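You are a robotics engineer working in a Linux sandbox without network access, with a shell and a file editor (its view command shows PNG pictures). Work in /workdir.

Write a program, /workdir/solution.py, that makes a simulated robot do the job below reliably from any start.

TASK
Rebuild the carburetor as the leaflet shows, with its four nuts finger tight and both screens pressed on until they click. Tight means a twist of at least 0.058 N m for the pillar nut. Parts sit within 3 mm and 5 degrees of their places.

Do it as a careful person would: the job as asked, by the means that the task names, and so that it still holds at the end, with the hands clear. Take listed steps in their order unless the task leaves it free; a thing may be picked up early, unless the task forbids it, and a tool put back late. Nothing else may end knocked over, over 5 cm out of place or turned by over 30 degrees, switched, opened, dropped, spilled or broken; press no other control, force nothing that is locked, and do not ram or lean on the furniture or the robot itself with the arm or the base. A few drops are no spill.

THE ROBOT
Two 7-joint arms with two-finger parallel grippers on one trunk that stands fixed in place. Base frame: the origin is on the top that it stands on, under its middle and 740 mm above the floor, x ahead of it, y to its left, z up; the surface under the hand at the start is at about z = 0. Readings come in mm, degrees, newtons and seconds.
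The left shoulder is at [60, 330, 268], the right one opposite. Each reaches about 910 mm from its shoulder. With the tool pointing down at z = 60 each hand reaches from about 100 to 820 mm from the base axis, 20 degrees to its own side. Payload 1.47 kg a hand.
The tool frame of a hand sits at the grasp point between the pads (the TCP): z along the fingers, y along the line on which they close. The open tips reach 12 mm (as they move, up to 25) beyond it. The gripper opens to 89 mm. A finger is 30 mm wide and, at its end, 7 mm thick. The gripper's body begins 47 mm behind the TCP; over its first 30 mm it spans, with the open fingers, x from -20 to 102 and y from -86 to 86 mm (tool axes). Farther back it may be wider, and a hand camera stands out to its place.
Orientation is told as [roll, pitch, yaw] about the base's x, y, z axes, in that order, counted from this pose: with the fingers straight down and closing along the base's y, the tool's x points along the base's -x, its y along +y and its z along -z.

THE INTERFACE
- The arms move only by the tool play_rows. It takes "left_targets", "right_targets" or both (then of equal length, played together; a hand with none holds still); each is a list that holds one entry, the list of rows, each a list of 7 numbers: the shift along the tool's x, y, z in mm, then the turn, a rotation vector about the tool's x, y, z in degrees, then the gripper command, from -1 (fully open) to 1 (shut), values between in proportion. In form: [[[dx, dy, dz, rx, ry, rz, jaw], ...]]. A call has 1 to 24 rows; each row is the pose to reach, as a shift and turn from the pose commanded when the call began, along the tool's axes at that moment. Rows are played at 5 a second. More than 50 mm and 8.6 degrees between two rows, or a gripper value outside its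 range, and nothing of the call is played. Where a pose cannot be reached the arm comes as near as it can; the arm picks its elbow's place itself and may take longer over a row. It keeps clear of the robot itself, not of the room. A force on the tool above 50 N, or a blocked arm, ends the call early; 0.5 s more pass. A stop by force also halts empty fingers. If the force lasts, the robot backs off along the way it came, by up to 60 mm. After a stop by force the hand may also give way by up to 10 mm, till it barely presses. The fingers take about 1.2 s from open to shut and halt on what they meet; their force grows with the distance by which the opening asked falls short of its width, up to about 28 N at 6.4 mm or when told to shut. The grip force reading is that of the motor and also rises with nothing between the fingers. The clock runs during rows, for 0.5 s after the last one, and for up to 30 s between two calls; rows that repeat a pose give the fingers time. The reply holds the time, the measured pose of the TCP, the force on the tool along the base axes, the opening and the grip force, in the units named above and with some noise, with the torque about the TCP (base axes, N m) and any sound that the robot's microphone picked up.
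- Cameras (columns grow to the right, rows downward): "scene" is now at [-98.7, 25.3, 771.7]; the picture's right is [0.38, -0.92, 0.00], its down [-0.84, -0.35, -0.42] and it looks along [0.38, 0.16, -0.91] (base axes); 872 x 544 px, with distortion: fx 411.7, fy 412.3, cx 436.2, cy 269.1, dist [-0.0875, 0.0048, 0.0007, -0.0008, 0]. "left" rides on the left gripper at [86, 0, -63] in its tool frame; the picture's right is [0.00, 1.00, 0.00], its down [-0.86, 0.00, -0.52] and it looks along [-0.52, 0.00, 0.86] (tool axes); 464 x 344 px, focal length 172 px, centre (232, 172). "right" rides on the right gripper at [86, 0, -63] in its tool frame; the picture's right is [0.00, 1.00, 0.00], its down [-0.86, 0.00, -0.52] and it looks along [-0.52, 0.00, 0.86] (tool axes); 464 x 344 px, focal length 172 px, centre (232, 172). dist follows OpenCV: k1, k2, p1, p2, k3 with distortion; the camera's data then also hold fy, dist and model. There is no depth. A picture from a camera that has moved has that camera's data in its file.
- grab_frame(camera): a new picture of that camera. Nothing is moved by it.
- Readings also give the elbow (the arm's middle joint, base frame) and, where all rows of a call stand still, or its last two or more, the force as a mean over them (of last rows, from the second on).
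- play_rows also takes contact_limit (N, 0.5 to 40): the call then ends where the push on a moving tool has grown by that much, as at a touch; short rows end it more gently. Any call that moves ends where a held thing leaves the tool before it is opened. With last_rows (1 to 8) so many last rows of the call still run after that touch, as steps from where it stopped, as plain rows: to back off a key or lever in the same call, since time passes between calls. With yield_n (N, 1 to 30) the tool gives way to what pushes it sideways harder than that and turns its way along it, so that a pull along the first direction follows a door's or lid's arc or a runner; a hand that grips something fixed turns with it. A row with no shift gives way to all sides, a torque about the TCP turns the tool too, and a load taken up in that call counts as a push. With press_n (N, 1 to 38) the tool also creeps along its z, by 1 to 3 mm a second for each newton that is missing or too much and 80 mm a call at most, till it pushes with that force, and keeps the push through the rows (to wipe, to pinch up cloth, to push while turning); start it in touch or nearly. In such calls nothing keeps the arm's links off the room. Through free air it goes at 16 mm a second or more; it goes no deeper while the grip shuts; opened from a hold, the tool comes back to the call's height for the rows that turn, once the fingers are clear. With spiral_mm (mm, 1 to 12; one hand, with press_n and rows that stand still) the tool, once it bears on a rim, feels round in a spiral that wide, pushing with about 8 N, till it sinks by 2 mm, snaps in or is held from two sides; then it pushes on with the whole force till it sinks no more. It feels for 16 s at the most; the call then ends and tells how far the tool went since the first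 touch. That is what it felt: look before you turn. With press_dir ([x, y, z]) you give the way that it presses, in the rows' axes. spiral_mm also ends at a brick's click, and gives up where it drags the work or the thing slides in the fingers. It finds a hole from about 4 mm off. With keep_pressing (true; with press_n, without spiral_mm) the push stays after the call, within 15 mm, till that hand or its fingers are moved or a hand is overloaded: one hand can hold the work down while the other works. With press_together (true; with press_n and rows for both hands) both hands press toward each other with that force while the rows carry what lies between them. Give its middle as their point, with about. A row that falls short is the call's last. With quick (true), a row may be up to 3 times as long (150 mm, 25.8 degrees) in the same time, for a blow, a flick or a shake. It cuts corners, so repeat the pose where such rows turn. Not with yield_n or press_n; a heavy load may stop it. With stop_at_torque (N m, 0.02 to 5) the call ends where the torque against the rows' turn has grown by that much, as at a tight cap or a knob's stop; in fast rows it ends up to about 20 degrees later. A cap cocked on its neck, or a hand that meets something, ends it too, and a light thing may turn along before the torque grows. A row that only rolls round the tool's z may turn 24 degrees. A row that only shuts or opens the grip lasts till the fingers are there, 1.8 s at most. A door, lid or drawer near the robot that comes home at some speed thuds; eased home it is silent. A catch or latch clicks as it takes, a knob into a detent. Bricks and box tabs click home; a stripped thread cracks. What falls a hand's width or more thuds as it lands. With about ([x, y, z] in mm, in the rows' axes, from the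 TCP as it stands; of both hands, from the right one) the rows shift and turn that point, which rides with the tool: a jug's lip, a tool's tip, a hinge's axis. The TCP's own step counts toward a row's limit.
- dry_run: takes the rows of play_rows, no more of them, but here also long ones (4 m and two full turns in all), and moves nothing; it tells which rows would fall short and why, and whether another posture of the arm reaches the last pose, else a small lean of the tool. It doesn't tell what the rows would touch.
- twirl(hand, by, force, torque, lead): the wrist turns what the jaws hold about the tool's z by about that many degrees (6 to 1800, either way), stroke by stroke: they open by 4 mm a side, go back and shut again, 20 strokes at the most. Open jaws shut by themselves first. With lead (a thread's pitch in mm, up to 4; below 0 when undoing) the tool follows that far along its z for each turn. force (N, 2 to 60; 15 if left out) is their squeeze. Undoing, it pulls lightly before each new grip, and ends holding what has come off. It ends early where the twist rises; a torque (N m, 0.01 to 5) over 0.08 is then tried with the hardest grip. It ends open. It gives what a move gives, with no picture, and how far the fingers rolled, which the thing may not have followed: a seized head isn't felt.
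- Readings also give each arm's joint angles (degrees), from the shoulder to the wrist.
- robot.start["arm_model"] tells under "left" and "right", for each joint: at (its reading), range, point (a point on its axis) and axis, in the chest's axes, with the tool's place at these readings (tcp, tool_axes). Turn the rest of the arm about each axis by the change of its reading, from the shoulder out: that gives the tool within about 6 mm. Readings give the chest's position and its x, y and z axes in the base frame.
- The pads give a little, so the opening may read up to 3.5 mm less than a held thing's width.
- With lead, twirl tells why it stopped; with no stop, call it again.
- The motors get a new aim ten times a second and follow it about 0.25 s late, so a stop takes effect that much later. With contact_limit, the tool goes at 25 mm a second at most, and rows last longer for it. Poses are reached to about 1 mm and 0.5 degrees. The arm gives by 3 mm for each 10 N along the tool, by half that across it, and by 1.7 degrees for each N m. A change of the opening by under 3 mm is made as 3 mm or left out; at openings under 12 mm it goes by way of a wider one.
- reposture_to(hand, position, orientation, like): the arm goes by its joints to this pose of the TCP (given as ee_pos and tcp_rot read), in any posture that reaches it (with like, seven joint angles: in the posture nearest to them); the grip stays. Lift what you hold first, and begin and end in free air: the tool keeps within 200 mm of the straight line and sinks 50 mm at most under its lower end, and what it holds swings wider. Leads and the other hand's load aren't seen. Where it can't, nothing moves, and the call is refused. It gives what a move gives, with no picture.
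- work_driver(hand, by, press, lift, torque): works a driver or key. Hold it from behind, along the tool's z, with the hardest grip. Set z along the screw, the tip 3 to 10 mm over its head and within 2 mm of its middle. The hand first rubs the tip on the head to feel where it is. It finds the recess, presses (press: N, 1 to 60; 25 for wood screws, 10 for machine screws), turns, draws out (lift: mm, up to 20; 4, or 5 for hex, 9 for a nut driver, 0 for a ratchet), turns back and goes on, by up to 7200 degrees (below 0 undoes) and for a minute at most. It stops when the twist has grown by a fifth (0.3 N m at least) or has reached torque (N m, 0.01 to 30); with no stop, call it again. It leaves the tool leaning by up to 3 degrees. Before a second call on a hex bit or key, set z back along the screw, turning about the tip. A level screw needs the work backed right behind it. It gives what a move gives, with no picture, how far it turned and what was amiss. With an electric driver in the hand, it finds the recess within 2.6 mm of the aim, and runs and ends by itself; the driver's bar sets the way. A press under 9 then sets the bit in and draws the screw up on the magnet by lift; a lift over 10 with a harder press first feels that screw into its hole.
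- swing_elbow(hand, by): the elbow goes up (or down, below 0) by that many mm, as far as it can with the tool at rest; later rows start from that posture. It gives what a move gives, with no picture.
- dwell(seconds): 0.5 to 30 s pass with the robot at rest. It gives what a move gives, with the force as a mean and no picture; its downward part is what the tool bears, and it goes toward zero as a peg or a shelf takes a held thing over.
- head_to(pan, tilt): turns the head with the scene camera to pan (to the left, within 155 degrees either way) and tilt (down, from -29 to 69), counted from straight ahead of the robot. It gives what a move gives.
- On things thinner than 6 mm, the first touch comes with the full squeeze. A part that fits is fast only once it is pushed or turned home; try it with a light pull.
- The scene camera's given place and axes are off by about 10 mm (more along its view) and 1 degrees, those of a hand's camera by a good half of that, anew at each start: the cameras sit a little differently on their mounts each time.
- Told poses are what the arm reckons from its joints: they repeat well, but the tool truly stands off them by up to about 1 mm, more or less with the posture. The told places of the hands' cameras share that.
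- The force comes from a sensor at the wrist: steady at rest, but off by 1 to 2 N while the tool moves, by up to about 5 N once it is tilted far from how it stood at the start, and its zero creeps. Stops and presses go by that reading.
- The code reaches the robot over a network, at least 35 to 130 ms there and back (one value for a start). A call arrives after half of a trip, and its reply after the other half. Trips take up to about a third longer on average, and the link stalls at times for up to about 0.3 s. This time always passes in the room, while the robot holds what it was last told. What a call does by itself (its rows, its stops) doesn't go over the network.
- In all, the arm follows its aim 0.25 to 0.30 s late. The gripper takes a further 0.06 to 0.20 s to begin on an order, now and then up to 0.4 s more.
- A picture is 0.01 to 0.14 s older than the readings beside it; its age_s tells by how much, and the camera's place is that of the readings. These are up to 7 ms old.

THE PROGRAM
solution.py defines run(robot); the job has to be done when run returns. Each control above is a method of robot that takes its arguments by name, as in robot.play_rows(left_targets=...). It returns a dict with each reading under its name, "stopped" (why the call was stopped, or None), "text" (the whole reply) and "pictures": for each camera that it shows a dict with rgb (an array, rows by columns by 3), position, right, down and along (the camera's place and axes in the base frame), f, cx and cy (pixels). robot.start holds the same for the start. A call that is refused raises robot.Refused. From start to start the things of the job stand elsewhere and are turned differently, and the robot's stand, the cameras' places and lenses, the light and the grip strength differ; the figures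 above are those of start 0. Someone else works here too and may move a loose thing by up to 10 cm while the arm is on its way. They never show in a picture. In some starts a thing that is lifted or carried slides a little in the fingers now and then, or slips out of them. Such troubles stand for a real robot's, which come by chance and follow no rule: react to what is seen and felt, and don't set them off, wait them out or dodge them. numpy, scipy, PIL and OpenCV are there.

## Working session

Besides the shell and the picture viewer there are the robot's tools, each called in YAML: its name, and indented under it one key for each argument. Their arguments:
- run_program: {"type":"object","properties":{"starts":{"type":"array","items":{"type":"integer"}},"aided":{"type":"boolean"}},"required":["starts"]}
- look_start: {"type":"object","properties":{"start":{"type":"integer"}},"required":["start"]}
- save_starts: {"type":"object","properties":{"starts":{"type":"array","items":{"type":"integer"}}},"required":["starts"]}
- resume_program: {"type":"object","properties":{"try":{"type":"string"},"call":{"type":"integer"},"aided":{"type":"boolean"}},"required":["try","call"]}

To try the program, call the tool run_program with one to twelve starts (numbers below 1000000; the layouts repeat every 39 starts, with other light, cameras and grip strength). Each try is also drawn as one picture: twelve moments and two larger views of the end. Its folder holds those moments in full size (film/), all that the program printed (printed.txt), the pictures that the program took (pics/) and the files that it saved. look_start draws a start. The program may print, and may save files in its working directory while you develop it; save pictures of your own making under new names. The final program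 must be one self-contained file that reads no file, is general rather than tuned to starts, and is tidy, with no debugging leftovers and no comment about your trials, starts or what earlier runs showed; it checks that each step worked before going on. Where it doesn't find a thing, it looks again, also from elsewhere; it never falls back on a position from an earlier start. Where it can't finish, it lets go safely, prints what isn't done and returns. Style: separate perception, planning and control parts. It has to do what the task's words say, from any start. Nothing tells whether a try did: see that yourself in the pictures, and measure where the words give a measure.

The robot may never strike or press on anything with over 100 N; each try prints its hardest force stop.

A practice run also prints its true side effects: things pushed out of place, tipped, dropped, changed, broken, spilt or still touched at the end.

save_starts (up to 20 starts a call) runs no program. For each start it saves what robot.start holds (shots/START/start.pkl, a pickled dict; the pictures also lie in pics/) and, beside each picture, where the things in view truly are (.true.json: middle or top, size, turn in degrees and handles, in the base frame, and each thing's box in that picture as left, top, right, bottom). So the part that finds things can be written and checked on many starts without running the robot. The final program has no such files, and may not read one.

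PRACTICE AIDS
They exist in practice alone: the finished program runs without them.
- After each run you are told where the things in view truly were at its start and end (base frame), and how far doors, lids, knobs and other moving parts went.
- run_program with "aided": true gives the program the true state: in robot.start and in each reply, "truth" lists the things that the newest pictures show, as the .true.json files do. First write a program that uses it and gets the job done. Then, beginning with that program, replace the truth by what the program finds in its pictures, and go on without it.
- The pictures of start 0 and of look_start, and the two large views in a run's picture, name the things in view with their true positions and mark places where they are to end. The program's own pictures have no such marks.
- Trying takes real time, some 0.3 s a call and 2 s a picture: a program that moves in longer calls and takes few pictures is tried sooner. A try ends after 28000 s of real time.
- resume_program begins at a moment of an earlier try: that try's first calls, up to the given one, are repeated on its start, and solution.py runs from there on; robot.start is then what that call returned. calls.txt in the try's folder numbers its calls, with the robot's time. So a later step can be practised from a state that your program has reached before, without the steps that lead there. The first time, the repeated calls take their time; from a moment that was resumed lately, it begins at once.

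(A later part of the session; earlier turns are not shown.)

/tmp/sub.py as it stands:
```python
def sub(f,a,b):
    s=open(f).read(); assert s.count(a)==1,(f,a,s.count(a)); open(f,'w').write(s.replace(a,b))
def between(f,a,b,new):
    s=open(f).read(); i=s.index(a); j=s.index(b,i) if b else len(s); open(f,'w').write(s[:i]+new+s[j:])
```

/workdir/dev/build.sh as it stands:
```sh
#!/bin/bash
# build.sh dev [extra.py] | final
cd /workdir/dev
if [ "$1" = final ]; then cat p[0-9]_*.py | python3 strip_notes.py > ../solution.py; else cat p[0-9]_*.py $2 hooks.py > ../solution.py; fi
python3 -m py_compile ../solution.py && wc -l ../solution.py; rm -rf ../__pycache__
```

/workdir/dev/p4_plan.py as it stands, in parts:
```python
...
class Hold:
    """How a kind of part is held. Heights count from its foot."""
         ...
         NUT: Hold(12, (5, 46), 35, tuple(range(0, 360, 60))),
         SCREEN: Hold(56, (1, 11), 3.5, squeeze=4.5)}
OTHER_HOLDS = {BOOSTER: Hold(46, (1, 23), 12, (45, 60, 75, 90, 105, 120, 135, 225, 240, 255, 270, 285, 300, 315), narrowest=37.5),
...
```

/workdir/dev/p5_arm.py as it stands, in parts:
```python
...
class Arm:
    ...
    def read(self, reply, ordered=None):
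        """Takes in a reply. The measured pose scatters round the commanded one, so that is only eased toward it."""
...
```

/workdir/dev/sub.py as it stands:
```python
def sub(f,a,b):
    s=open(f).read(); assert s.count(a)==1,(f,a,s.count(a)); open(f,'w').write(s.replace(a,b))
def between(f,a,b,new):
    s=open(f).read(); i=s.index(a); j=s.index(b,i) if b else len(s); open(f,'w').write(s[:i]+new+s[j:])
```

```bash
cd /workdir; grep -v "dry run" runs/032_start16/notes.txt | cut -c1-230 | head -50; grep -c "dry run" runs/032_start16/notes.txt
```

```text
[498 0s] PLAN screen [173. 315.] left 13.81 4.84 lean 63 63 lead [ 0.  0. 33.] gap 20 to [184. 380.  -1.] [ 105.   73. -135.  151.   42.   94.  -85.]
[503 1980s]  pushed None [0.34 0.4  0.25]
[515 2001s]   suspects screen [(np.float64(0.85), array([183., 374.]))]
[527 2020s]   recognise screen [182.79 374.34] 6 [(np.float64(0.82), 0)]
[527 2020s] FOUND screen [182.69 374.26   9.4 ] 0 0.82
[530 2026s] UNWIND left [  10.1   59.8 -117.   105.1   52.4  104.6   56.1] [-59.74  -7.44  -4.87 109.92  -0.7   77.8   99.  ]
[564 2029s] PLAN screen [183. 374.] left 10.57 4.58 lean 56 56 lead [ 0. 17. 32.] gap 69 to [270. 540.   0.] [-57.  -7.  -8. 110.  -1.  78.  99.]
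[567 2046s]  seen [ 0.3  -0.04  1.1 ] 0.0 0.79
[570 2053s]  gripped 50.2 14.0 [-1.2  0.1  3.3] [ 0.61  0.61 -0.23]
[572 2056s] PRINT Setback: the screen didn't come between the fingers.
[572 2056s] SETBACK [183.1 399.   59.1] 68.6
[585 2078s]   suspects screen [(np.float64(0.84), array([184., 373.]))]
[597 2096s]   recognise screen [183.65 373.47] 6 [(np.float64(0.84), 0)]
[597 2096s] FOUND screen [183.74 373.21   9.68] 0 0.81
[598 2096s] PLAN screen [184. 373.] left 9.82 6.63 lean 42 42 lead [ 0. 13. 33.] gap 69 to [270. 540.   0.] [ 12. -84. -36. 167. -36.  94. -86.]
[601 2115s]  seen [-0.08  0.    0.82] 0.0 0.84
[604 2121s]  gripped 51.5 2.3 [-0.3 -0.8  1.5] [-0.36  0.6   0.35]
[609 2134s]  put down [ 0.25 -0.45 -0.38] [ 0.1 -0.1 -0.5]
[612 2137s] PLAN screen [270. 540.] left 0.3 0.0 lean 0 0 lead [ 0.  0. 32.] gap 69.0 to [305. 280. 153.] [ 14. -73. -96. 152. -43.  58. -80.]
[614 2144s]  seen [ 0.19 -0.12  0.  ] 0.0 0.81
[617 2150s]  gripped 52.5 2.5 [-0.3 -0.3  2. ] [-0.08  0.07  0.5 ]
[621 2158s]   in hand 0.46 -0.0 0.46
[621 2158s]  held [ 0.28 -0.1   0.03] 52.1
[621 2158s]  site [-0.1  -0.31  0.16] 0.34
[624 2164s]  lowered False [0. 0.] [ 0.19  0.1  39.52] [-0.3 -0.1  0.1]
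[625 2167s]  lowered True [0. 0.] [ 0.88 -0.11 35.42] [-0.1 -0.1  1.2]
[628 2170s]   seated [-0.13 -0.28  1.49] 0.0 0.76
[630 2174s]  touched 58.87
[632 2178s]  pressed True 57.13 [-9.5  0.  21.4] snap
[633 2180s] PRINT The carburetor is rebuilt.
[634 2184s] real 419.81 cpu 28.2 wall 10:38:46
19
```

View /workdir/runs/032_start16/film.png

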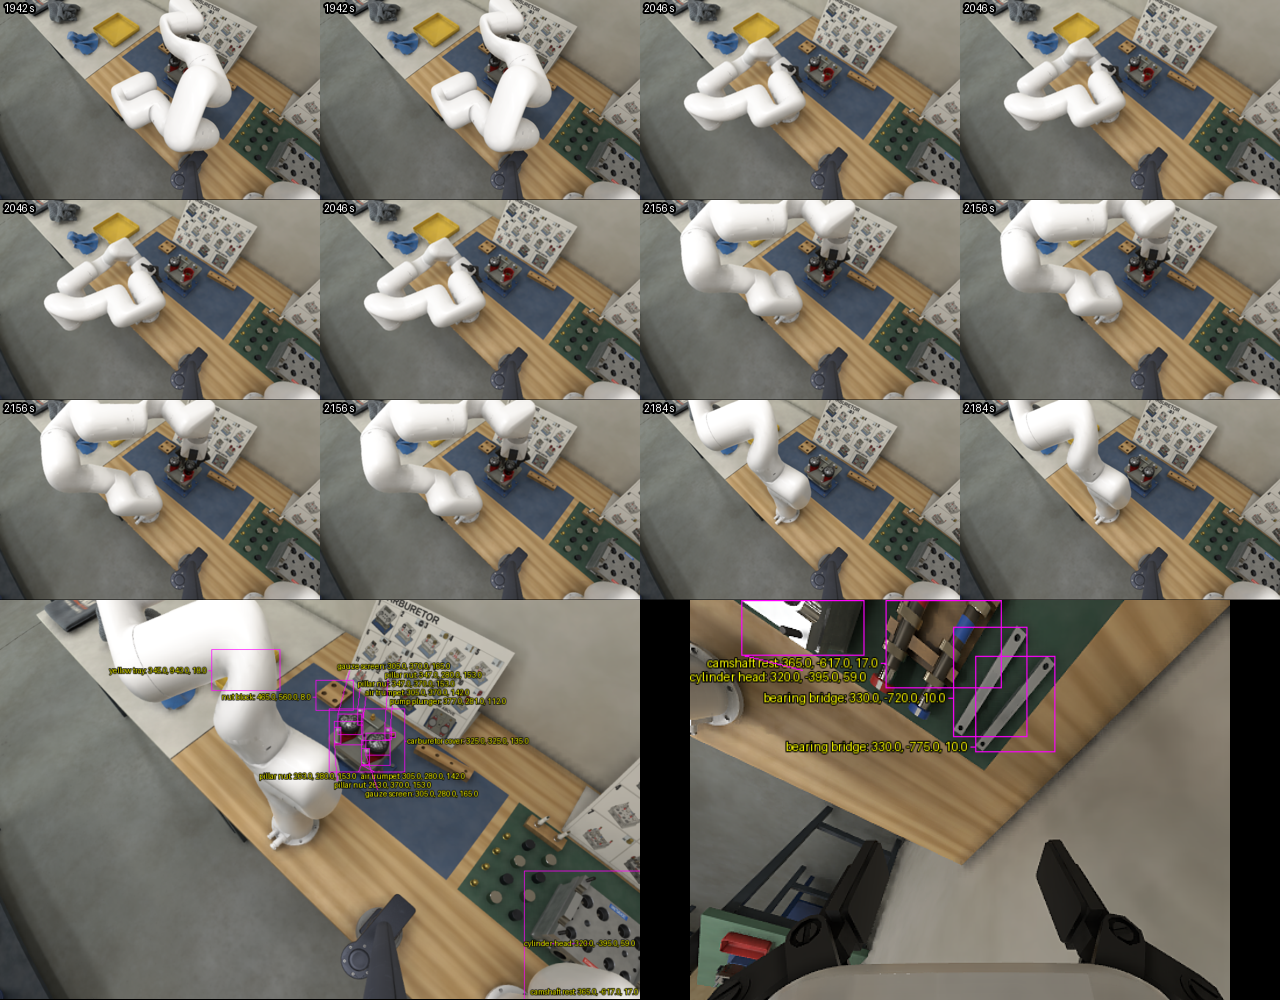

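```bash
cd /workdir/dev; cat > /tmp/a.py <<'E'
exec(open('sub.py').read())
sub('p4_plan.py','SCREEN: Hold(56, (1, 11), 3.5, squeeze=4.5)','SCREEN: Hold(56, (1, 11), 3.5, squeeze=4.5, narrowest=54)')
E
python3 - < /tmp/a.py; ./build.sh dev
```

```text
2424 ../solution.py
```

run_program:
  starts: [2,3,4,6,7,8,9,12,14,15,17,19]

```text
start 2: the program ran to its end; ended at 1839 s after 673 calls; force stops 0; side effects: carb screen is still touched; picture: runs/033_start2/film.png
truly, at the start (base frame, mm): choke tube middle [184.0, -332.0, 13.0], turned 126.0 degrees; choke tube middle [328.0, -279.0, 13.0], turned 3.0 degrees; booster venturi middle [346.0, -166.0, 12.0], turned 166.0 degrees; booster venturi middle [535.0, -310.0, 12.0], turned 82.0 degrees; emulsion tube middle [461.0, -99.0, 28.0], turned -90.0 degrees; emulsion tube middle [461.0, -145.0, 28.0], turned -81.0 degrees; idle jet middle [291.0, -189.0, 14.0], turned 66.0 degrees; idle jet middle [208.0, -82.0, 14.0], turned 147.0 degrees; fuel float middle [164.0, -18.0, 17.0], turned 95.0 degrees; pump spring middle [402.0, -206.0, 10.0], turned -126.0 degrees; pump plunger middle [578.0, -245.0, 18.0], turned -173.0 degrees; carburetor cover middle [224.0, 194.0, 17.0], turned -164.0 degrees; air trumpet middle [190.0, 359.0, 18.0], turned 70.0 degrees; air trumpet middle [517.0, 384.0, 18.0], turned 28.0 degrees; pillar nut middle [381.0, 325.0, 25.0], turned -29.0 degrees; pillar nut middle [435.0, 45.0, 25.0], turned 29.0 degrees
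truly, at the end (base frame, mm): choke tube middle [305.0, 70.0, 80.0], turned 51.0 degrees; booster venturi middle [305.0, -20.0, 105.0], turned -90.0 degrees; booster venturi middle [305.0, 69.0, 105.0], turned 90.0 degrees; pump plunger middle [377.0, -20.0, 112.0], turned -39.0 degrees; carburetor cover middle [325.0, 26.0, 135.0], turned -90.0 degrees; air trumpet middle [304.0, -20.0, 142.0], turned -91.0 degrees; air trumpet middle [305.0, 70.0, 142.0], turned -89.0 degrees; pillar nut middle [263.0, 70.0, 153.0], turned -98.0 degrees; pillar nut middle [263.0, -20.0, 153.0], turned -37.0 degrees; pillar nut middle [347.0, 70.0, 153.0], turned 142.0 degrees; pillar nut middle [347.0, -20.0, 153.0], turned -57.0 degrees; gauze screen middle [246.0, 729.0, 302.0], turned 168.0 degrees; gauze screen middle [162.0, -145.0, 12.0], turned 27.0 degrees; cylinder head middle [320.0, -695.0, 59.0], turned -90.0 degrees; blue towel middle [103.0, 741.0, 20.0], its own corners [[115.0, 854.0, 1.0], [106.0, 740.0, 1.0], [66.0, 638.0, 1.0], [213.0, 770.0, 1.0]], 31% lying open; yellow tray middle [345.0, 643.0, 18.0], turned -90.0 degrees
Setback: the float slipped out of the fingers.
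Setback: the cover doesn't go in.
Setback: the left hand met something on its way down.
Setback: the left hand met something on its way down.
Setback: the left hand met something on its way down.
Setback: the left hand met something on its way down.
Setback: the left hand met something on its way down.
Setback: the left hand met something on its way down.
Setback: the screen slipped out of the fingers.
Setback: the screen isn't on its trumpet.
Setback: the screen isn't on its trumpet.
Setback: the screen isn't on its trumpet.
Setback: the screen isn't on its trumpet.
Setback: the screen isn't on its trumpet.
Setback: the screen isn't on its trumpet.
Setback: the screen isn't on its trumpet.
Stopped: the screen could not be fitted. Not done: screen, screen.

start 3: the program ran to its end; ended at 1614 s after 612 calls; force stops 0; side effects: none; picture: runs/033_start3/film.png
truly, at the start (base frame, mm): choke tube middle [335.0, -253.0, 13.0], turned -111.0 degrees; choke tube middle [204.0, -99.0, 13.0], turned 100.0 degrees; booster venturi middle [138.0, 103.0, 12.0], turned -144.0 degrees; booster venturi middle [163.0, -2.0, 12.0], turned -76.0 degrees; emulsion tube middle [472.0, -92.0, 28.0], turned -89.0 degrees; emulsion tube middle [473.0, -138.0, 28.0], turned -80.0 degrees; idle jet middle [252.0, -293.0, 14.0], turned -110.0 degrees; idle jet middle [158.0, -163.0, 14.0], turned -160.0 degrees; fuel float middle [358.0, -330.0, 17.0], turned 61.0 degrees; pump spring middle [427.0, -151.0, 10.0], turned -9.0 degrees; pump plunger middle [386.0, -158.0, 18.0], turned 15.0 degrees; carburetor cover middle [228.0, 282.0, 17.0], turned 92.0 degrees; air trumpet middle [265.0, 433.0, 18.0], turned -165.0 degrees; air trumpet middle [518.0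, 397.0, 18.0], turned -64.0 degrees; pillar nut middle [459.0, 184.0, 25.0], turned -176.0 degrees; pillar nut middle [308.0, 144.0, 25.0], turned -113.0 degrees
truly, at the end (base frame, mm): booster venturi middle [305.0, -20.0, 105.0], turned 92.0 degrees; pump plunger middle [377.0, -20.0, 112.0], turned 30.0 degrees; carburetor cover middle [325.0, 25.0, 135.0], turned -90.0 degrees; air trumpet middle [305.0, -21.0, 142.0], turned 90.0 degrees; air trumpet middle [305.0, 70.0, 142.0], turned -89.0 degrees; pillar nut middle [347.0, 70.0, 153.0], turned 139.0 degrees; pillar nut middle [263.0, -20.0, 153.0], turned -159.0 degrees; pillar nut middle [263.0, 70.0, 153.0], turned -37.0 degrees; pillar nut middle [347.0, -20.0, 153.0], turned 78.0 degrees; gauze screen middle [305.0, 70.0, 165.0], turned -117.0 degrees; gauze screen middle [305.0, -21.0, 165.0], turned -21.0 degrees; cylinder head middle [320.0, -695.0, 59.0], turned -90.0 degrees; blue towel middle [103.0, 741.0, 20.0], its own corners [[116.0, 854.0, 1.0], [106.0, 740.0, 1.0], [66.0, 638.0, 1.0], [214.0, 769.0, 1.0]], 31% lying open; yellow tray middle [345.0, 643.0, 18.0], turned -90.0 degrees; exhaust bucket middle [250.0, -523.0, 11.0], turned 90.0 degrees; intake bucket middle [310.0, -523.0, 11.0], turned 90.0 degrees
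The carburetor is rebuilt.

start 4: the program ran to its end; ended at 1657 s after 563 calls; force stops 0; side effects: none; picture: runs/033_start4/film.png
truly, at the start (base frame, mm): choke tube middle [182.0, 100.0, 13.0], turned 1.0 degrees; choke tube middle [210.0, -162.0, 13.0], turned 136.0 degrees; booster venturi middle [111.0, 36.0, 12.0], turned 149.0 degrees; booster venturi middle [506.0, -262.0, 12.0], turned -79.0 degrees; emulsion tube middle [458.0, -54.0, 28.0], turned -83.0 degrees; emulsion tube middle [464.0, -100.0, 28.0], turned -74.0 degrees; idle jet middle [310.0, -96.0, 14.0], turned -57.0 degrees; idle jet middle [436.0, -313.0, 14.0], turned -175.0 degrees; fuel float middle [322.0, -248.0, 17.0], turned 28.0 degrees; pump spring middle [277.0, -132.0, 10.0], turned -139.0 degrees; pump plunger middle [479.0, -334.0, 18.0], turned -97.0 degrees; carburetor cover middle [295.0, 224.0, 17.0], turned 91.0 degrees; air trumpet middle [572.0, 331.0, 18.0], turned 176.0 degrees; air trumpet middle [385.0, 422.0, 18.0], turned 39.0 degrees; pillar nut middle [184.0, 362.0, 25.0], turned -11.0 degrees; pillar nut middle [176.0, 293.0, 25.0], turned -13.0 degrees
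truly, at the end (base frame, mm): carburetor cover middle [326.0, 25.0, 135.0], turned -90.0 degrees; air trumpet middle [305.0, -21.0, 142.0], turned 90.0 degrees; air trumpet middle [305.0, 70.0, 142.0], turned -89.0 degrees; pillar nut middle [347.0, -20.0, 153.0], turned -100.0 degrees; pillar nut middle [263.0, -20.0, 153.0], turned -99.0 degrees; pillar nut middle [347.0, 70.0, 153.0], turned -40.0 degrees; pillar nut middle [263.0, 70.0, 153.0], turned 82.0 degrees; gauze screen middle [305.0, -21.0, 165.0], turned 64.0 degrees; gauze screen middle [305.0, 70.0, 165.0], turned 10.0 degrees; cylinder head middle [320.0, -695.0, 59.0], turned -90.0 degrees; blue towel middle [103.0, 741.0, 20.0], its own corners [[116.0, 854.0, 1.0], [106.0, 740.0, 1.0], [66.0, 638.0, 1.0], [214.0, 769.0, 1.0]], 31% lying open; yellow tray middle [345.0, 643.0, 18.0], turned -90.0 degrees; exhaust bucket middle [250.0, -523.0, 11.0], turned 90.0 degrees; intake bucket middle [310.0, -523.0, 11.0], turned 90.0 degrees; camshaft rest middle [365.0, -917.0, 17.0], turned 0.0 degrees; exhaust bucket middle [370.0, -523.0, 11.0], turned 90.0 degrees
Setback: the booster venturi slipped out of the fingers.
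The carburetor is rebuilt.

start 6: the program ran to its end; ended at 1893 s after 742 calls; force stops 0; side effects: none; picture: runs/033_start6/film.png
truly, at the start (base frame, mm): choke tube middle [126.0, -65.0, 13.0], turned -170.0 degrees; choke tube middle [410.0, -44.0, 13.0], turned 171.0 degrees; booster venturi middle [403.0, 271.0, 12.0], turned -144.0 degrees; booster venturi middle [228.0, 121.0, 12.0], turned -178.0 degrees; emulsion tube middle [410.0, 186.0, 28.0], turned -86.0 degrees; emulsion tube middle [413.0, 140.0, 28.0], turned -77.0 degrees; idle jet middle [464.0, 286.0, 14.0], turned 136.0 degrees; idle jet middle [218.0, 71.0, 14.0], turned 120.0 degrees; fuel float middle [71.0, 156.0, 17.0], turned -144.0 degrees; pump spring middle [261.0, -38.0, 10.0], turned -167.0 degrees; pump plunger middle [294.0, 122.0, 18.0], turned -4.0 degrees; carburetor cover middle [125.0, 476.0, 17.0], turned 90.0 degrees; air trumpet middle [274.0, 529.0, 18.0], turned -100.0 degrees; air trumpet middle [366.0, 656.0, 18.0], turned -110.0 degrees; pillar nut middle [327.0, 393.0, 25.0], turned 153.0 degrees; pillar nut middle [66.0, 578.0, 25.0], turned 49.0 degrees
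truly, at the end (base frame, mm): pump plunger middle [327.0, 230.0, 112.0], turned 26.0 degrees; carburetor cover middle [276.0, 275.0, 135.0], turned -90.0 degrees; air trumpet middle [256.0, 320.0, 142.0], turned -90.0 degrees; air trumpet middle [256.0, 230.0, 142.0], turned -91.0 degrees; pillar nut middle [213.0, 230.0, 153.0], turned 83.0 degrees; pillar nut middle [213.0, 320.0, 153.0], turned -40.0 degrees; pillar nut middle [297.0, 320.0, 153.0], turned 141.0 degrees; pillar nut middle [297.0, 230.0, 153.0], turned -115.0 degrees; gauze screen middle [256.0, 230.0, 165.0], turned -168.0 degrees; gauze screen middle [256.0, 320.0, 165.0], turned 64.0 degrees; bearing bridge middle [280.0, -770.0, 10.0], turned -88.0 degrees; camshaft rest middle [315.0, -667.0, 17.0], turned 0.0 degrees; bearing bridge middle [280.0, -825.0, 10.0], turned -92.0 degrees; yellow tray middle [295.0, 893.0, 18.0], turned -90.0 degrees; cylinder head middle [270.0, -445.0, 59.0], turned -90.0 degrees; nut block middle [415.0, 510.0, 8.0], turned -90.0 degrees
Setback: the booster venturi slipped out of the fingers.
Setback: the cover slipped out of the fingers.
Setback: the cover slipped out of the fingers.
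Setback: the left hand met something on its way down.
Setback: the pillar nut slipped out of the fingers.
Setback: the screen isn't where it was.
The carburetor is rebuilt.

start 7: the program ran to its end; ended at 2258 s after 886 calls; force stops 0; side effects: none; picture: runs/033_start7/film.png
truly, at the start (base frame, mm): choke tube middle [137.0, 23.0, 13.0], turned 144.0 degrees; choke tube middle [316.0, -141.0, 13.0], turned 122.0 degrees; booster venturi middle [283.0, -315.0, 12.0], turned -40.0 degrees; booster venturi middle [150.0, -58.0, 12.0], turned 171.0 degrees; emulsion tube middle [409.0, -190.0, 28.0], turned -86.0 degrees; emulsion tube middle [413.0, -236.0, 28.0], turned -77.0 degrees; idle jet middle [180.0, -114.0, 14.0], turned 166.0 degrees; idle jet middle [466.0, -169.0, 14.0], turned 131.0 degrees; fuel float middle [136.0, -174.0, 17.0], turned 59.0 degrees; pump spring middle [500.0, -293.0, 10.0], turned -110.0 degrees; pump plunger middle [350.0, -245.0, 18.0], turned -37.0 degrees; carburetor cover middle [195.0, 164.0, 17.0], turned 53.0 degrees; air trumpet middle [244.0, 353.0, 18.0], turned -89.0 degrees; air trumpet middle [373.0, 367.0, 18.0], turned 167.0 degrees; pillar nut middle [327.0, 154.0, 25.0], turned 87.0 degrees; pillar nut middle [496.0, 267.0, 25.0], turned 105.0 degrees
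truly, at the end (base frame, mm): booster venturi middle [255.0, 20.0, 105.0], turned -89.0 degrees; booster venturi middle [255.0, -69.0, 105.0], turned 90.0 degrees; carburetor cover middle [276.0, -25.0, 135.0], turned -90.0 degrees; air trumpet middle [255.0, -70.0, 142.0], turned -91.0 degrees; air trumpet middle [255.0, 21.0, 142.0], turned 90.0 degrees; pillar nut middle [297.0, 20.0, 153.0], turned 80.0 degrees; pillar nut middle [356.0, 241.0, 7.0], turned 119.0 degrees; pillar nut middle [297.0, -70.0, 153.0], turned 80.0 degrees; pillar nut middle [213.0, 20.0, 153.0], turned -39.0 degrees; gauze screen middle [567.0, 270.0, 12.0], turned 125.0 degrees; gauze screen middle [414.0, 54.0, 12.0], turned 128.0 degrees; cylinder head middle [270.0, -745.0, 59.0], turned -90.0 degrees; yellow tray middle [295.0, 593.0, 18.0], turned -90.0 degrees; intake bucket middle [260.0, -573.0, 11.0], turned 90.0 degrees; exhaust bucket middle [200.0, -573.0, 11.0], turned 90.0 degrees; exhaust bucket middle [320.0, -573.0, 11.0], turned 90.0 degrees
Setback: the booster venturi slipped out of the fingers.
Setback: the idle jet slipped out of the fingers.
Setback: the pillar nut isn't on its stud.
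Setback: the pillar nut slipped out of the fingers.
Setback: the pillar nut isn't where it was.
Stopped: the pillar nut could not be fitted. Not done: pillar nut, screen, screen.

start 8: the program ran to its end; ended at 1832 s after 672 calls; force stops 0; side effects: none; picture: runs/033_start8/film.png
truly, at the start (base frame, mm): choke tube middle [222.0, 50.0, 13.0], turned -3.0 degrees; choke tube middle [267.0, -160.0, 13.0], turned 31.0 degrees; booster venturi middle [283.0, 8.0, 12.0], turned -75.0 degrees; booster venturi middle [311.0, -75.0, 12.0], turned -154.0 degrees; emulsion tube middle [453.0, 22.0, 28.0], turned -88.0 degrees; emulsion tube middle [454.0, -24.0, 28.0], turned -79.0 degrees; idle jet middle [179.0, 30.0, 14.0], turned 112.0 degrees; idle jet middle [330.0, -147.0, 14.0], turned 151.0 degrees; fuel float middle [599.0, -155.0, 17.0], turned 21.0 degrees; pump spring middle [214.0, 107.0, 10.0], turned 139.0 degrees; pump plunger middle [153.0, 87.0, 18.0], turned 51.0 degrees; carburetor cover middle [318.0, 322.0, 17.0], turned 108.0 degrees; air trumpet middle [533.0, 476.0, 18.0], turned -158.0 degrees; pillar nut middle [445.0, 242.0, 25.0], turned 120.0 degrees; pillar nut middle [307.0, 517.0, 25.0], turned 61.0 degrees; pillar nut middle [194.0, 245.0, 25.0], turned 117.0 degrees
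truly, at the end (base frame, mm): carburetor cover middle [325.0, 125.0, 135.0], turned -90.0 degrees; air trumpet middle [306.0, 80.0, 142.0], turned 89.0 degrees; air trumpet middle [306.0, 171.0, 142.0], turned 90.0 degrees; pillar nut middle [347.0, 170.0, 153.0], turned -160.0 degrees; pillar nut middle [347.0, 80.0, 153.0], turned -38.0 degrees; pillar nut middle [263.0, 80.0, 153.0], turned -39.0 degrees; pillar nut middle [263.0, 170.0, 153.0], turned 158.0 degrees; gauze screen middle [306.0, 80.0, 165.0], turned 78.0 degrees; gauze screen middle [306.0, 171.0, 165.0], turned -94.0 degrees; cylinder head middle [320.0, -595.0, 59.0], turned -90.0 degrees; yellow tray middle [345.0, 743.0, 18.0], turned -90.0 degrees; camshaft rest middle [365.0, -817.0, 17.0], turned 0.0 degrees; blue towel middle [103.0, 841.0, 20.0], its own corners [[116.0, 954.0, 1.0], [106.0, 840.0, 1.0], [66.0, 738.0, 1.0], [214.0, 869.0, 1.0]], 31% lying open; bearing bridge middle [330.0, -920.0, 10.0], turned -88.0 degrees; bearing bridge middle [330.0, -975.0, 10.0], turned -92.0 degrees; exhaust bucket middle [250.0, -423.0, 11.0], turned 90.0 degrees
Setback: the cover isn't where it was.
Setback: the screen slipped out of the fingers.
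The carburetor is rebuilt.

start 9: the program ran to its end; ended at 1788 s after 649 calls; force stops 0; side effects: none; picture: runs/033_start9/film.png
truly, at the start (base frame, mm): choke tube middle [117.0, -70.0, 13.0], turned -140.0 degrees; choke tube middle [247.0, -375.0, 13.0], turned 21.0 degrees; booster venturi middle [197.0, -227.0, 12.0], turned 138.0 degrees; booster venturi middle [407.0, -76.0, 12.0], turned -121.0 degrees; emulsion tube middle [452.0, -155.0, 28.0], turned -94.0 degrees; emulsion tube middle [449.0, -201.0, 28.0], turned -85.0 degrees; idle jet middle [183.0, -343.0, 14.0], turned 122.0 degrees; idle jet middle [216.0, -311.0, 14.0], turned -53.0 degrees; fuel float middle [279.0, -175.0, 17.0], turned -124.0 degrees; pump spring middle [160.0, -150.0, 10.0], turned -127.0 degrees; pump plunger middle [173.0, -98.0, 18.0], turned -18.0 degrees; carburetor cover middle [260.0, 172.0, 17.0], turned -90.0 degrees; air trumpet middle [193.0, 314.0, 18.0], turned -174.0 degrees; air trumpet middle [290.0, 380.0, 18.0], turned -11.0 degrees; pillar nut middle [540.0, 273.0, 25.0], turned 42.0 degrees; pillar nut middle [134.0, 127.0, 25.0], turned -154.0 degrees
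truly, at the end (base frame, mm): pump plunger middle [327.0, -70.0, 112.0], turned -128.0 degrees; carburetor cover middle [276.0, -25.0, 135.0], turned -90.0 degrees; air trumpet middle [256.0, -70.0, 142.0], turned 89.0 degrees; air trumpet middle [255.0, 20.0, 142.0], turned -89.0 degrees; pillar nut middle [213.0, 20.0, 153.0], turned -37.0 degrees; pillar nut middle [213.0, -70.0, 153.0], turned 54.0 degrees; pillar nut middle [297.0, -70.0, 153.0], turned -98.0 degrees; pillar nut middle [297.0, 20.0, 153.0], turned -159.0 degrees; gauze screen middle [255.0, 20.0, 165.0], turned 16.0 degrees; gauze screen middle [256.0, -70.0, 165.0], turned 137.0 degrees; cylinder head middle [270.0, -745.0, 59.0], turned -90.0 degrees; intake bucket middle [260.0, -573.0, 11.0], turned 90.0 degrees; yellow tray middle [295.0, 593.0, 18.0], turned -90.0 degrees; exhaust bucket middle [200.0, -573.0, 11.0], turned 90.0 degrees; exhaust bucket middle [320.0, -573.0, 11.0], turned 90.0 degrees; blue towel middle [53.0, 691.0, 20.0], its own corners [[65.0, 804.0, 1.0], [56.0, 690.0, 1.0], [16.0, 588.0, 1.0], [163.0, 720.0, 1.0]], 31% lying open
The carburetor is rebuilt.

start 12: the program ran to its end; ended at 1524 s after 674 calls; force stops 0; side effects: none; picture: runs/033_start12/film.png
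truly, at the start (base frame, mm): choke tube middle [433.0, 150.0, 13.0], turned 0.0 degrees; choke tube middle [258.0, 38.0, 13.0], turned -37.0 degrees; booster venturi middle [463.0, 351.0, 12.0], turned 167.0 degrees; booster venturi middle [426.0, -131.0, 12.0], turned -165.0 degrees; emulsion tube middle [476.0, 88.0, 28.0], turned -85.0 degrees; emulsion tube middle [481.0, 42.0, 28.0], turned -76.0 degrees; idle jet middle [399.0, 73.0, 14.0], turned -51.0 degrees; fuel float middle [374.0, -17.0, 17.0], turned 30.0 degrees; pump spring middle [170.0, -74.0, 10.0], turned -55.0 degrees; pump plunger middle [252.0, -89.0, 18.0], turned -175.0 degrees; carburetor cover middle [268.0, 425.0, 17.0], turned -1.0 degrees; air trumpet middle [142.0, 230.0, 18.0], turned 173.0 degrees; air trumpet middle [464.0, 571.0, 18.0], turned -5.0 degrees; pillar nut middle [558.0, 485.0, 25.0], turned -42.0 degrees; pillar nut middle [382.0, 508.0, 25.0], turned 107.0 degrees; pillar nut middle [421.0, 203.0, 25.0], turned 71.0 degrees
truly, at the end (base frame, mm): booster venturi middle [305.0, 269.0, 105.0], turned 91.0 degrees; booster venturi middle [305.0, 181.0, 105.0], turned 91.0 degrees; carburetor cover middle [325.0, 225.0, 135.0], turned -90.0 degrees; air trumpet middle [304.0, 180.0, 142.0], turned -91.0 degrees; air trumpet middle [305.0, 270.0, 142.0], turned -89.0 degrees; pillar nut middle [347.0, 180.0, 153.0], turned 76.0 degrees; pillar nut middle [347.0, 270.0, 153.0], turned 80.0 degrees; pillar nut middle [346.0, 41.0, 25.0], turned 134.0 degrees; pillar nut middle [421.0, 203.0, 25.0], turned 71.0 degrees; gauze screen middle [176.0, 65.0, 12.0], turned 55.0 degrees; camshaft rest middle [365.0, -717.0, 17.0], turned 0.0 degrees; bearing bridge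 middle [330.0, -820.0, 10.0], turned -88.0 degrees; yellow tray middle [345.0, 843.0, 18.0], turned -90.0 degrees; bearing bridge middle [330.0, -875.0, 10.0], turned -92.0 degrees; cylinder head middle [320.0, -495.0, 59.0], turned -90.0 degrees; blue towel middle [103.0, 941.0, 20.0], its own corners [[115.0, 1054.0, 1.0], [106.0, 940.0, 1.0], [66.0, 838.0, 1.0], [213.0, 970.0, 1.0]], 31% lying open
Setback: the pillar nut isn't on its stud.
Setback: one pillar nut is nowhere to be seen.
Setback: the left hand met something on its way down.
Setback: the left hand met something on its way down.
Setback: the left hand met something on its way down.
Setback: the left hand met something on its way down.
Setback: the left hand met something on its way down.
Setback: the left hand met something on its way down.
Stopped: the pillar nut could not be fitted. Not done: pillar nut, pillar nut, pillar nut, screen, screen.

start 14: the program ran to its end; ended at 1761 s after 602 calls; force stops 0; side effects: none; picture: runs/033_start14/film.png
truly, at the start (base frame, mm): choke tube middle [469.0, 109.0, 13.0], turned -10.0 degrees; choke tube middle [172.0, 46.0, 13.0], turned 67.0 degrees; booster venturi middle [379.0, -104.0, 12.0], turned -67.0 degrees; booster venturi middle [302.0, -152.0, 12.0], turned 25.0 degrees; emulsion tube middle [485.0, 53.0, 28.0], turned -85.0 degrees; emulsion tube middle [489.0, 7.0, 28.0], turned -76.0 degrees; idle jet middle [311.0, 134.0, 14.0], turned 53.0 degrees; idle jet middle [310.0, -86.0, 14.0], turned -147.0 degrees; fuel float middle [114.0, -42.0, 17.0], turned -36.0 degrees; pump spring middle [311.0, 94.0, 10.0], turned 79.0 degrees; pump plunger middle [269.0, 110.0, 18.0], turned 93.0 degrees; carburetor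 cover middle [236.0, 401.0, 17.0], turned 78.0 degrees; air trumpet middle [208.0, 560.0, 18.0], turned -31.0 degrees; air trumpet middle [445.0, 615.0, 18.0], turned -148.0 degrees; pillar nut middle [354.0, 614.0, 25.0], turned 109.0 degrees; pillar nut middle [581.0, 529.0, 25.0], turned -2.0 degrees
truly, at the end (base frame, mm): pump plunger middle [377.0, 180.0, 112.0], turned -177.0 degrees; carburetor cover middle [325.0, 225.0, 135.0], turned -90.0 degrees; air trumpet middle [305.0, 270.0, 142.0], turned -89.0 degrees; air trumpet middle [304.0, 179.0, 142.0], turned 90.0 degrees; pillar nut middle [347.0, 180.0, 153.0], turned 21.0 degrees; pillar nut middle [263.0, 180.0, 153.0], turned -100.0 degrees; pillar nut middle [263.0, 270.0, 153.0], turned 127.0 degrees; pillar nut middle [347.0, 270.0, 153.0], turned 19.0 degrees; gauze screen middle [304.0, 179.0, 165.0], turned -150.0 degrees; gauze screen middle [305.0, 270.0, 165.0], turned 159.0 degrees; camshaft rest middle [365.0, -717.0, 17.0], turned 0.0 degrees; bearing bridge middle [330.0, -820.0, 10.0], turned -88.0 degrees; yellow tray middle [345.0, 843.0, 18.0], turned -90.0 degrees; bearing bridge middle [330.0, -875.0, 10.0], turned -92.0 degrees; cylinder head middle [320.0, -495.0, 59.0], turned -90.0 degrees; blue towel middle [103.0, 941.0, 20.0], its own corners [[116.0, 1054.0, 1.0], [106.0, 940.0, 1.0], [66.0, 838.0, 1.0], [214.0, 969.0, 1.0]], 31% lying open
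Setback: the choke tube isn't where it was.
The carburetor is rebuilt.

start 15: the program ran to its end; ended at 1606 s after 586 calls; force stops 0; side effects: none; picture: runs/033_start15/film.png
truly, at the start (base frame, mm): choke tube middle [485.0, 432.0, 13.0], turned -73.0 degrees; choke tube middle [206.0, 108.0, 13.0], turned 111.0 degrees; booster venturi middle [161.0, 391.0, 12.0], turned 20.0 degrees; booster venturi middle [429.0, 77.0, 12.0], turned -19.0 degrees; emulsion tube middle [480.0, 339.0, 28.0], turned -83.0 degrees; emulsion tube middle [486.0, 293.0, 28.0], turned -74.0 degrees; idle jet middle [433.0, 278.0, 14.0], turned 20.0 degrees; idle jet middle [418.0, 360.0, 14.0], turned 107.0 degrees; fuel float middle [322.0, 288.0, 17.0], turned 84.0 degrees; pump spring middle [264.0, 288.0, 10.0], turned -148.0 degrees; pump plunger middle [433.0, 442.0, 18.0], turned 155.0 degrees; carburetor cover middle [138.0, 615.0, 17.0], turned 117.0 degrees; air trumpet middle [327.0, 607.0, 18.0], turned 170.0 degrees; air trumpet middle [630.0, 738.0, 18.0], turned 107.0 degrees; pillar nut middle [486.0, 743.0, 25.0], turned -117.0 degrees; pillar nut middle [523.0, 557.0, 25.0], turned 90.0 degrees
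truly, at the end (base frame, mm): pump plunger middle [377.0, 380.0, 112.0], turned 155.0 degrees; carburetor cover middle [325.0, 425.0, 135.0], turned -90.0 degrees; air trumpet middle [305.0, 470.0, 142.0], turned 91.0 degrees; air trumpet middle [305.0, 380.0, 142.0], turned 89.0 degrees; pillar nut middle [347.0, 380.0, 153.0], turned -158.0 degrees; pillar nut middle [263.0, 380.0, 153.0], turned 164.0 degrees; pillar nut middle [347.0, 470.0, 153.0], turned 79.0 degrees; pillar nut middle [263.0, 470.0, 153.0], turned 98.0 degrees; gauze screen middle [305.0, 470.0, 165.0], turned -130.0 degrees; gauze screen middle [305.0, 380.0, 165.0], turned 8.0 degrees; bearing bridge middle [330.0, -675.0, 10.0], turned -92.0 degrees; bearing bridge middle [330.0, -620.0, 10.0], turned -88.0 degrees; nut block middle [465.0, 660.0, 8.0], turned -90.0 degrees; camshaft rest middle [365.0, -517.0, 17.0], turned 0.0 degrees
Setback: the left arm fell short of its aim.
Setback: the left arm fell short of its aim.
Setback: the screen isn't where it was.
The carburetor is rebuilt.

start 17: the program ran to its end; ended at 1529 s after 513 calls; force stops 0; side effects: none; picture: runs/033_start17/film.png
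truly, at the start (base frame, mm): choke tube middle [160.0, 235.0, 13.0], turned -78.0 degrees; choke tube middle [293.0, 152.0, 13.0], turned 90.0 degrees; booster venturi middle [415.0, -40.0, 12.0], turned -168.0 degrees; booster venturi middle [365.0, 115.0, 12.0], turned -106.0 degrees; emulsion tube middle [477.0, 192.0, 28.0], turned -80.0 degrees; emulsion tube middle [485.0, 147.0, 28.0], turned -71.0 degrees; idle jet middle [513.0, 244.0, 14.0], turned 135.0 degrees; idle jet middle [309.0, -43.0, 14.0], turned 180.0 degrees; fuel float middle [576.0, 46.0, 17.0], turned -87.0 degrees; pump spring middle [425.0, 181.0, 10.0], turned 77.0 degrees; pump plunger middle [514.0, 312.0, 18.0], turned 82.0 degrees; carburetor cover middle [217.0, 501.0, 17.0], turned 34.0 degrees; air trumpet middle [162.0, 681.0, 18.0], turned 101.0 degrees; air trumpet middle [574.0, 645.0, 18.0], turned -39.0 degrees; pillar nut middle [344.0, 567.0, 25.0], turned -123.0 degrees; pillar nut middle [347.0, 715.0, 25.0], turned -173.0 degrees
truly, at the end (base frame, mm): pump plunger middle [377.0, 280.0, 112.0], turned 66.0 degrees; carburetor cover middle [326.0, 325.0, 135.0], turned -90.0 degrees; air trumpet middle [306.0, 280.0, 142.0], turned 90.0 degrees; air trumpet middle [305.0, 371.0, 142.0], turned -90.0 degrees; pillar nut middle [347.0, 370.0, 153.0], turned -8.0 degrees; pillar nut middle [347.0, 280.0, 153.0], turned 140.0 degrees; pillar nut middle [263.0, 280.0, 153.0], turned -161.0 degrees; pillar nut middle [263.0, 370.0, 153.0], turned 21.0 degrees; gauze screen middle [306.0, 280.0, 165.0], turned 60.0 degrees; gauze screen middle [305.0, 371.0, 165.0], turned 44.0 degrees; bearing bridge middle [330.0, -720.0, 10.0], turned -88.0 degrees; bearing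 bridge middle [330.0, -775.0, 10.0], turned -92.0 degrees; camshaft rest middle [365.0, -617.0, 17.0], turned 0.0 degrees; yellow tray middle [345.0, 943.0, 18.0], turned -90.0 degrees; nut block middle [465.0, 560.0, 8.0], turned -90.0 degrees; cylinder head middle [320.0, -395.0, 59.0], turned -90.0 degrees
The carburetor is rebuilt.

start 19: the program ran to its end; ended at 1657 s after 567 calls; force stops 0; side effects: none; picture: runs/033_start19/film.png
truly, at the start (base frame, mm): choke tube middle [482.0, 108.0, 13.0], turned -120.0 degrees; choke tube middle [204.0, -13.0, 13.0], turned -22.0 degrees; booster venturi middle [450.0, -284.0, 12.0], turned -101.0 degrees; booster venturi middle [329.0, -129.0, 12.0], turned 34.0 degrees; emulsion tube middle [457.0, -63.0, 28.0], turned -81.0 degrees; emulsion tube middle [464.0, -109.0, 28.0], turned -72.0 degrees; idle jet middle [521.0, -49.0, 14.0], turned -117.0 degrees; fuel float middle [341.0, -258.0, 17.0], turned -61.0 degrees; pump spring middle [322.0, -41.0, 10.0], turned -116.0 degrees; pump plunger middle [420.0, 5.0, 18.0], turned 169.0 degrees; carburetor cover middle [208.0, 248.0, 17.0], turned 9.0 degrees; air trumpet middle [202.0, 423.0, 18.0], turned -113.0 degrees; air trumpet middle [339.0, 428.0, 18.0], turned 124.0 degrees; pillar nut middle [460.0, 20.0, 25.0], turned -78.0 degrees; pillar nut middle [499.0, 224.0, 25.0], turned 76.0 degrees; pillar nut middle [330.0, 203.0, 25.0], turned -82.0 degrees
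truly, at the end (base frame, mm): carburetor cover middle [326.0, 75.0, 135.0], turned -90.0 degrees; air trumpet middle [305.0, 31.0, 142.0], turned 90.0 degrees; air trumpet middle [305.0, 120.0, 142.0], turned 91.0 degrees; pillar nut middle [263.0, 120.0, 153.0], turned -99.0 degrees; pillar nut middle [347.0, 30.0, 153.0], turned 20.0 degrees; pillar nut middle [263.0, 30.0, 153.0], turned -98.0 degrees; pillar nut middle [347.0, 120.0, 153.0], turned -160.0 degrees; gauze screen middle [305.0, 120.0, 165.0], turned -41.0 degrees; gauze screen middle [305.0, 31.0, 165.0], turned -107.0 degrees; cylinder head middle [320.0, -645.0, 59.0], turned -90.0 degrees; yellow tray middle [345.0, 693.0, 18.0], turned -90.0 degrees; blue towel middle [103.0, 791.0, 20.0], its own corners [[115.0, 904.0, 1.0], [106.0, 790.0, 1.0], [66.0, 688.0, 1.0], [213.0, 820.0, 1.0]], 31% lying open; camshaft rest middle [365.0, -867.0, 17.0], turned 0.0 degrees; bearing bridge middle [330.0, -970.0, 10.0], turned -88.0 degrees; exhaust bucket middle [370.0, -473.0, 11.0], turned 90.0 degrees; bearing bridge middle [330.0, -1025.0, 10.0], turned -92.0 degrees
Setback: the left arm fell short of its aim.
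Setback: the left hand met something on its way down.
Setback: the left hand met something on its way down.
Setback: the left hand met something on its way down.
Setback: the left hand met something on its way down.
Setback: the left hand met something on its way down.
Setback: the left hand met something on its way down.
The carburetor is rebuilt.
```

```bash
cd /workdir; for s in 12; do echo == $s; grep -v "dry run" runs/033_start$s/notes.txt | cut -c1-210 | awk '/PLAN pillar/{f=1} f' | head -120; done
```

```text
== 12
[388 689s] PLAN pillar nut [381. 508.] left 0.35 0.0 lean 0 0 lead [ 0.  0. 28.] gap 25.0 to [347. 270. 134.] [ 16. -38.  14. 152.   9.  66.  82.]
[390 693s]  seen [1.14 0.05 0.1 ] -0.3 0.56
[393 698s]  gripped 12.1 27.5 [-0.2 -0.2  1.1] [ 0.35 -0.45 -0.43]
[397 705s]   in hand 0.5 -0.5 0.51
[397 705s]  held [ 0.25  0.53 -0.01] 12.1
[397 705s]  site [ 0.8  -0.13  0.2 ] 0.47
[400 710s]  lowered True [0. 0.] [ 0.14 -0.77 16.32] [-0.3 -0.3  1.3]
[401 751s]   twirl fingers rolled: 720.0 | strokes: 5
[401 751s]  after twirl [-1.   0.  -1.8] 179.3 18.7 [  59.3  -45.6  -42.2  151.4  -30.7   68.9 -141.4]
[403 800s]   twirl fingers rolled: 720.0 | strokes: 5
[403 800s]  after twirl [-0.9 -0.2 -2.5] 179.4 18.7 [  59.3  -45.9  -42.1  151.8  -31.3   68.6 -140.9]
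[405 850s]   twirl fingers rolled: 720.0 | strokes: 5
[405 850s]  after twirl [-1.2  0.  -3.4] 178.5 18.7 [  60.4  -47.1  -43.1  152.1  -32.6   68.9 -140.8]
[407 863s]   twirl fingers rolled: 1.0 | strokes: 2 | stopped: the twist at the wrist rose to the torque asked for
[407 863s]  after twirl [ 0.6 -0.3 -2.5] 170.1 18.7 [  62.   -47.8  -44.3  151.6  -33.5   69.6 -148.4]
[409 864s]   seated [-0.16 -0.14 -0.51] 0.0 0.33
[411 868s]  nut proud -1.2 [-0.5  0.2  1.6]
[417 870s] PLAN pillar nut [558. 485.] left 0.65 0.2 lean 0 0 lead [ 0.  0. 28.] gap 25.0 to [347. 180. 134.] [  62.  -49.  -41.  147.  -31.   75. -149.]
[421 884s]  seen [0.32 0.4  0.63] -4.57 0.66
[424 889s]  gripped 12.1 27.9 [-0.5  0.   1.1] [0.1  0.22 0.27]
[429 900s]   in hand 0.3 -1.0 0.32
[429 900s]  held [ 0.19 -0.04 -0.01] 12.1
[429 900s]  site [ 0.96 -1.04  0.27] 0.39
[432 944s]   twirl fingers rolled: 720.0 | strokes: 5
[432 944s]  after twirl [-1.27  0.31 -1.83] 179.42 18.7 [  94.2  -52.4  -55.7  144.8  -42.7   75.8 -175.2]
[434 995s]   twirl fingers rolled: 720.0 | strokes: 5
[434 995s]  after twirl [-1.47  0.71 -3.23] 178.72 18.7 [  94.6  -53.2  -56.   145.1  -43.4   76.1 -175.4]
[436 1045s]   twirl fingers rolled: 720.0 | strokes: 5
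[436 1045s]  after twirl [-1.47  0.71 -4.03] 178.32 18.7 [  94.7  -53.2  -55.9  145.3  -43.8   76.  -175.3]
[438 1079s]   twirl fingers rolled: 183.0 | strokes: 4 | stopped: the twist at the wrist rose to the torque asked for
[438 1079s]  after twirl [-1.87  0.51 -1.03] -13.28 19.1 [ 53.5 -30.  -23.5 147.9 -14.   60.3 -33. ]
[440 1081s]   seated [-0.39 -0.19 -0.27] 0.0 0.44
[442 1085s]  nut proud -60.0 [ 0.4 -0.2  1.7]
[443 1086s] PRINT Setback: the pillar nut isn't on its stud.
[443 1086s] SETBACK [346.4 180.  226.6] 0.0
[462 1122s]   suspects pillar nut [(np.float64(0.38), array([286., 134.])), (np.float64(0.33), array([248., 178.])), (np.float64(0.3), array([207.,  67.])), (np.float64(0.29), array([247., 250.])), (np.float64(
[470 1141s]   recognise pillar nut [285.67 134.43] 3 [(np.float64(0.3), 88), (np.float64(0.29), 88)]
[476 1151s]   recognise pillar nut [247.84 178.3 ] 3 [(np.float64(0.17), 0), (np.float64(0.3), 88), (np.float64(0.32), 88)]
[480 1157s]   recognise pillar nut [206.96  67.18] 2 []
[502 1187s]   suspects pillar nut [(np.float64(0.27), array([456., 410.])), (np.float64(0.26), array([569., 443.])), (np.float64(0.23), array([172.,  30.]))]
[507 1201s]   recognise pillar nut [456.3  409.78] 2 [(np.float64(0.14), 0), (np.float64(0.29), 88), (np.float64(0.33), 88)]
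[511 1206s]   recognise pillar nut [568.71 442.61] 2 [(np.float64(0.06), 0), (np.float64(0.31), 88), (np.float64(0.25), 88)]
[517 1220s]   recognise pillar nut [171.94  30.07] 2 [(np.float64(0.21), 88), (np.float64(0.2), 88)]
[563 1295s]   suspects pillar nut [(np.float64(0.33), array([484., 411.])), (np.float64(0.32), array([457., 411.])), (np.float64(0.3), array([60., 20.])), (np.float64(0.27), array([312., 550.])), (np.float64(0.
[567 1308s]   recognise pillar nut [484.38 410.63] 2 [(np.float64(0.21), 88), (np.float64(0.23), 88)]
[573 1322s]   recognise pillar nut [60.14 20.21] 2 []
[579 1337s]   recognise pillar nut [311.66 550.4 ] 2 []
[579 1337s] PRINT Setback: one pillar nut is nowhere to be seen.
[579 1337s] SETBACK [252.5 490.8  85. ] 30.0
[581 1339s] PLAN pillar nut [122. 557.] left 1.55 1.26 lean 0 0 lead [ 0.  0. 28.] gap 25.0 to [347. 180. 134.] [-14. -42. -28. 166. -22.  55. -23.]
[583 1344s]  seen [-0.99 -0.02  0.6 ] -2.77 0.62
[586 1349s]  gripped 12.1 27.9 [-0.6  0.1  1.4] [-0.13 -0.25 -0.33]
[590 1359s] PRINT Setback: the left hand met something on its way down.
[590 1359s] SETBACK [347.9 179.9 235.6] 12.1
[593 1368s]  put down [-0.45 -0.22 -0.  ] [-0.4 -0.1  1.6]
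[596 1370s] PLAN pillar nut [345.  40.] left 0.43 0.0 lean 0 0 lead [ 0.  0. 28.] gap 25.0 to [347. 180. 134.] [ 15.  -1.  30. 140.   2.  41.  59.]
[598 1374s]  seen [-0.78 -0.6   0.  ] -4.23 0.42
[601 1379s]  gripped 12.1 28.1 [-0.5 -0.3  1.4] [-0.26 -0.07  0.27]
[604 1385s] PRINT Setback: the left hand met something on its way down.
[604 1385s] SETBACK [347.  180.6 236.9] 12.1
[608 1397s]  put down [ 0.19 -0.5  -0.1 ] [-0.6 -0.1  1.1]
[611 1400s] PLAN pillar nut [345.  40.] left 0.4 0.0 lean 0 0 lead [ 0.  0. 28.] gap 25.0 to [347. 180. 134.] [  34.   -1.   11.  140.    1.   40. -135.]
[613 1402s]  seen [ 0.7  -0.49  0.  ] -6.07 0.71
[616 1407s]  gripped 12.1 27.9 [-0.6  0.1  0.9] [0.02 0.2  0.57]
[619 1413s] PRINT Setback: the left hand met something on its way down.
[619 1413s] SETBACK [347.8 180.1 236.4] 12.1
[623 1424s]  put down [ 0.22 -0.41 -0.1 ] [-0.2  0.   1.6]
[628 1426s] PLAN pillar nut [345.  40.] left 0.43 0.0 lean 0 0 lead [ 0.  0. 28.] gap 25.0 to [347. 180. 134.] [  33.   -1.   12.  140.    1.   40. -135.]
[630 1429s]  seen [-1.08 -0.47  0.  ] -4.76 0.64
[633 1434s]  gripped 12.1 28.2 [-0.3  0.3  1.2] [-0.23  0.2   0.47]
[636 1440s] PRINT Setback: the left hand met something on its way down.
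[636 1440s] SETBACK [347.7 180.  237. ] 12.1
[641 1456s]  put down [ 0.66 -0.74  0.  ] [-0.7  0.4  1.2]
[644 1459s] PLAN pillar nut [346.  39.] left 0.43 0.0 lean 0 0 lead [ 0.  0. 28.] gap 25.0 to [347. 180. 134.] [ -2.  -1.  47. 140.   2.  41.  89.]
[646 1464s]  seen [0.51 0.57 0.  ] -5.03 0.54
[649 1469s]  gripped 12.1 28.2 [-0.3  0.8  1. ] [0.03 0.39 0.47]
[652 1475s] PRINT Setback: the left hand met something on its way down.
[652 1475s] SETBACK [346.9 180.1 236. ] 12.1
[656 1487s]  put down [0.53 0.24 0.6 ] [-0.4  0.7  1.3]
[659 1490s] PLAN pillar nut [346.  40.] left 0.43 0.0 lean 0 0 lead [ 0.  0. 28.] gap 25.0 to [347. 180. 134.] [-44. -23.  89. 138.  32.  47.  82.]
[661 1494s]  seen [0.15 0.1  0.  ] -4.71 0.47
[664 1499s]  gripped 12.1 28.0 [-0.4  0.6  1.1] [ 0.33 -0.43 -0.43]
[667 1505s] PRINT Setback: the left hand met something on its way down.
[667 1505s] SETBACK [347.3 180.1 234.7] 12.1
[667 1505s] PRINT Stopped: the pillar nut could not be fitted. Not done: pillar nut, pillar nut, pillar nut, screen, screen.
[671 1516s]  put down [ 0.32 -0.12 -0.3 ] [-0.5  0.2  1.4]
[674 1524s] real 2457.61 cpu 95.03 wall 11:24:22
```

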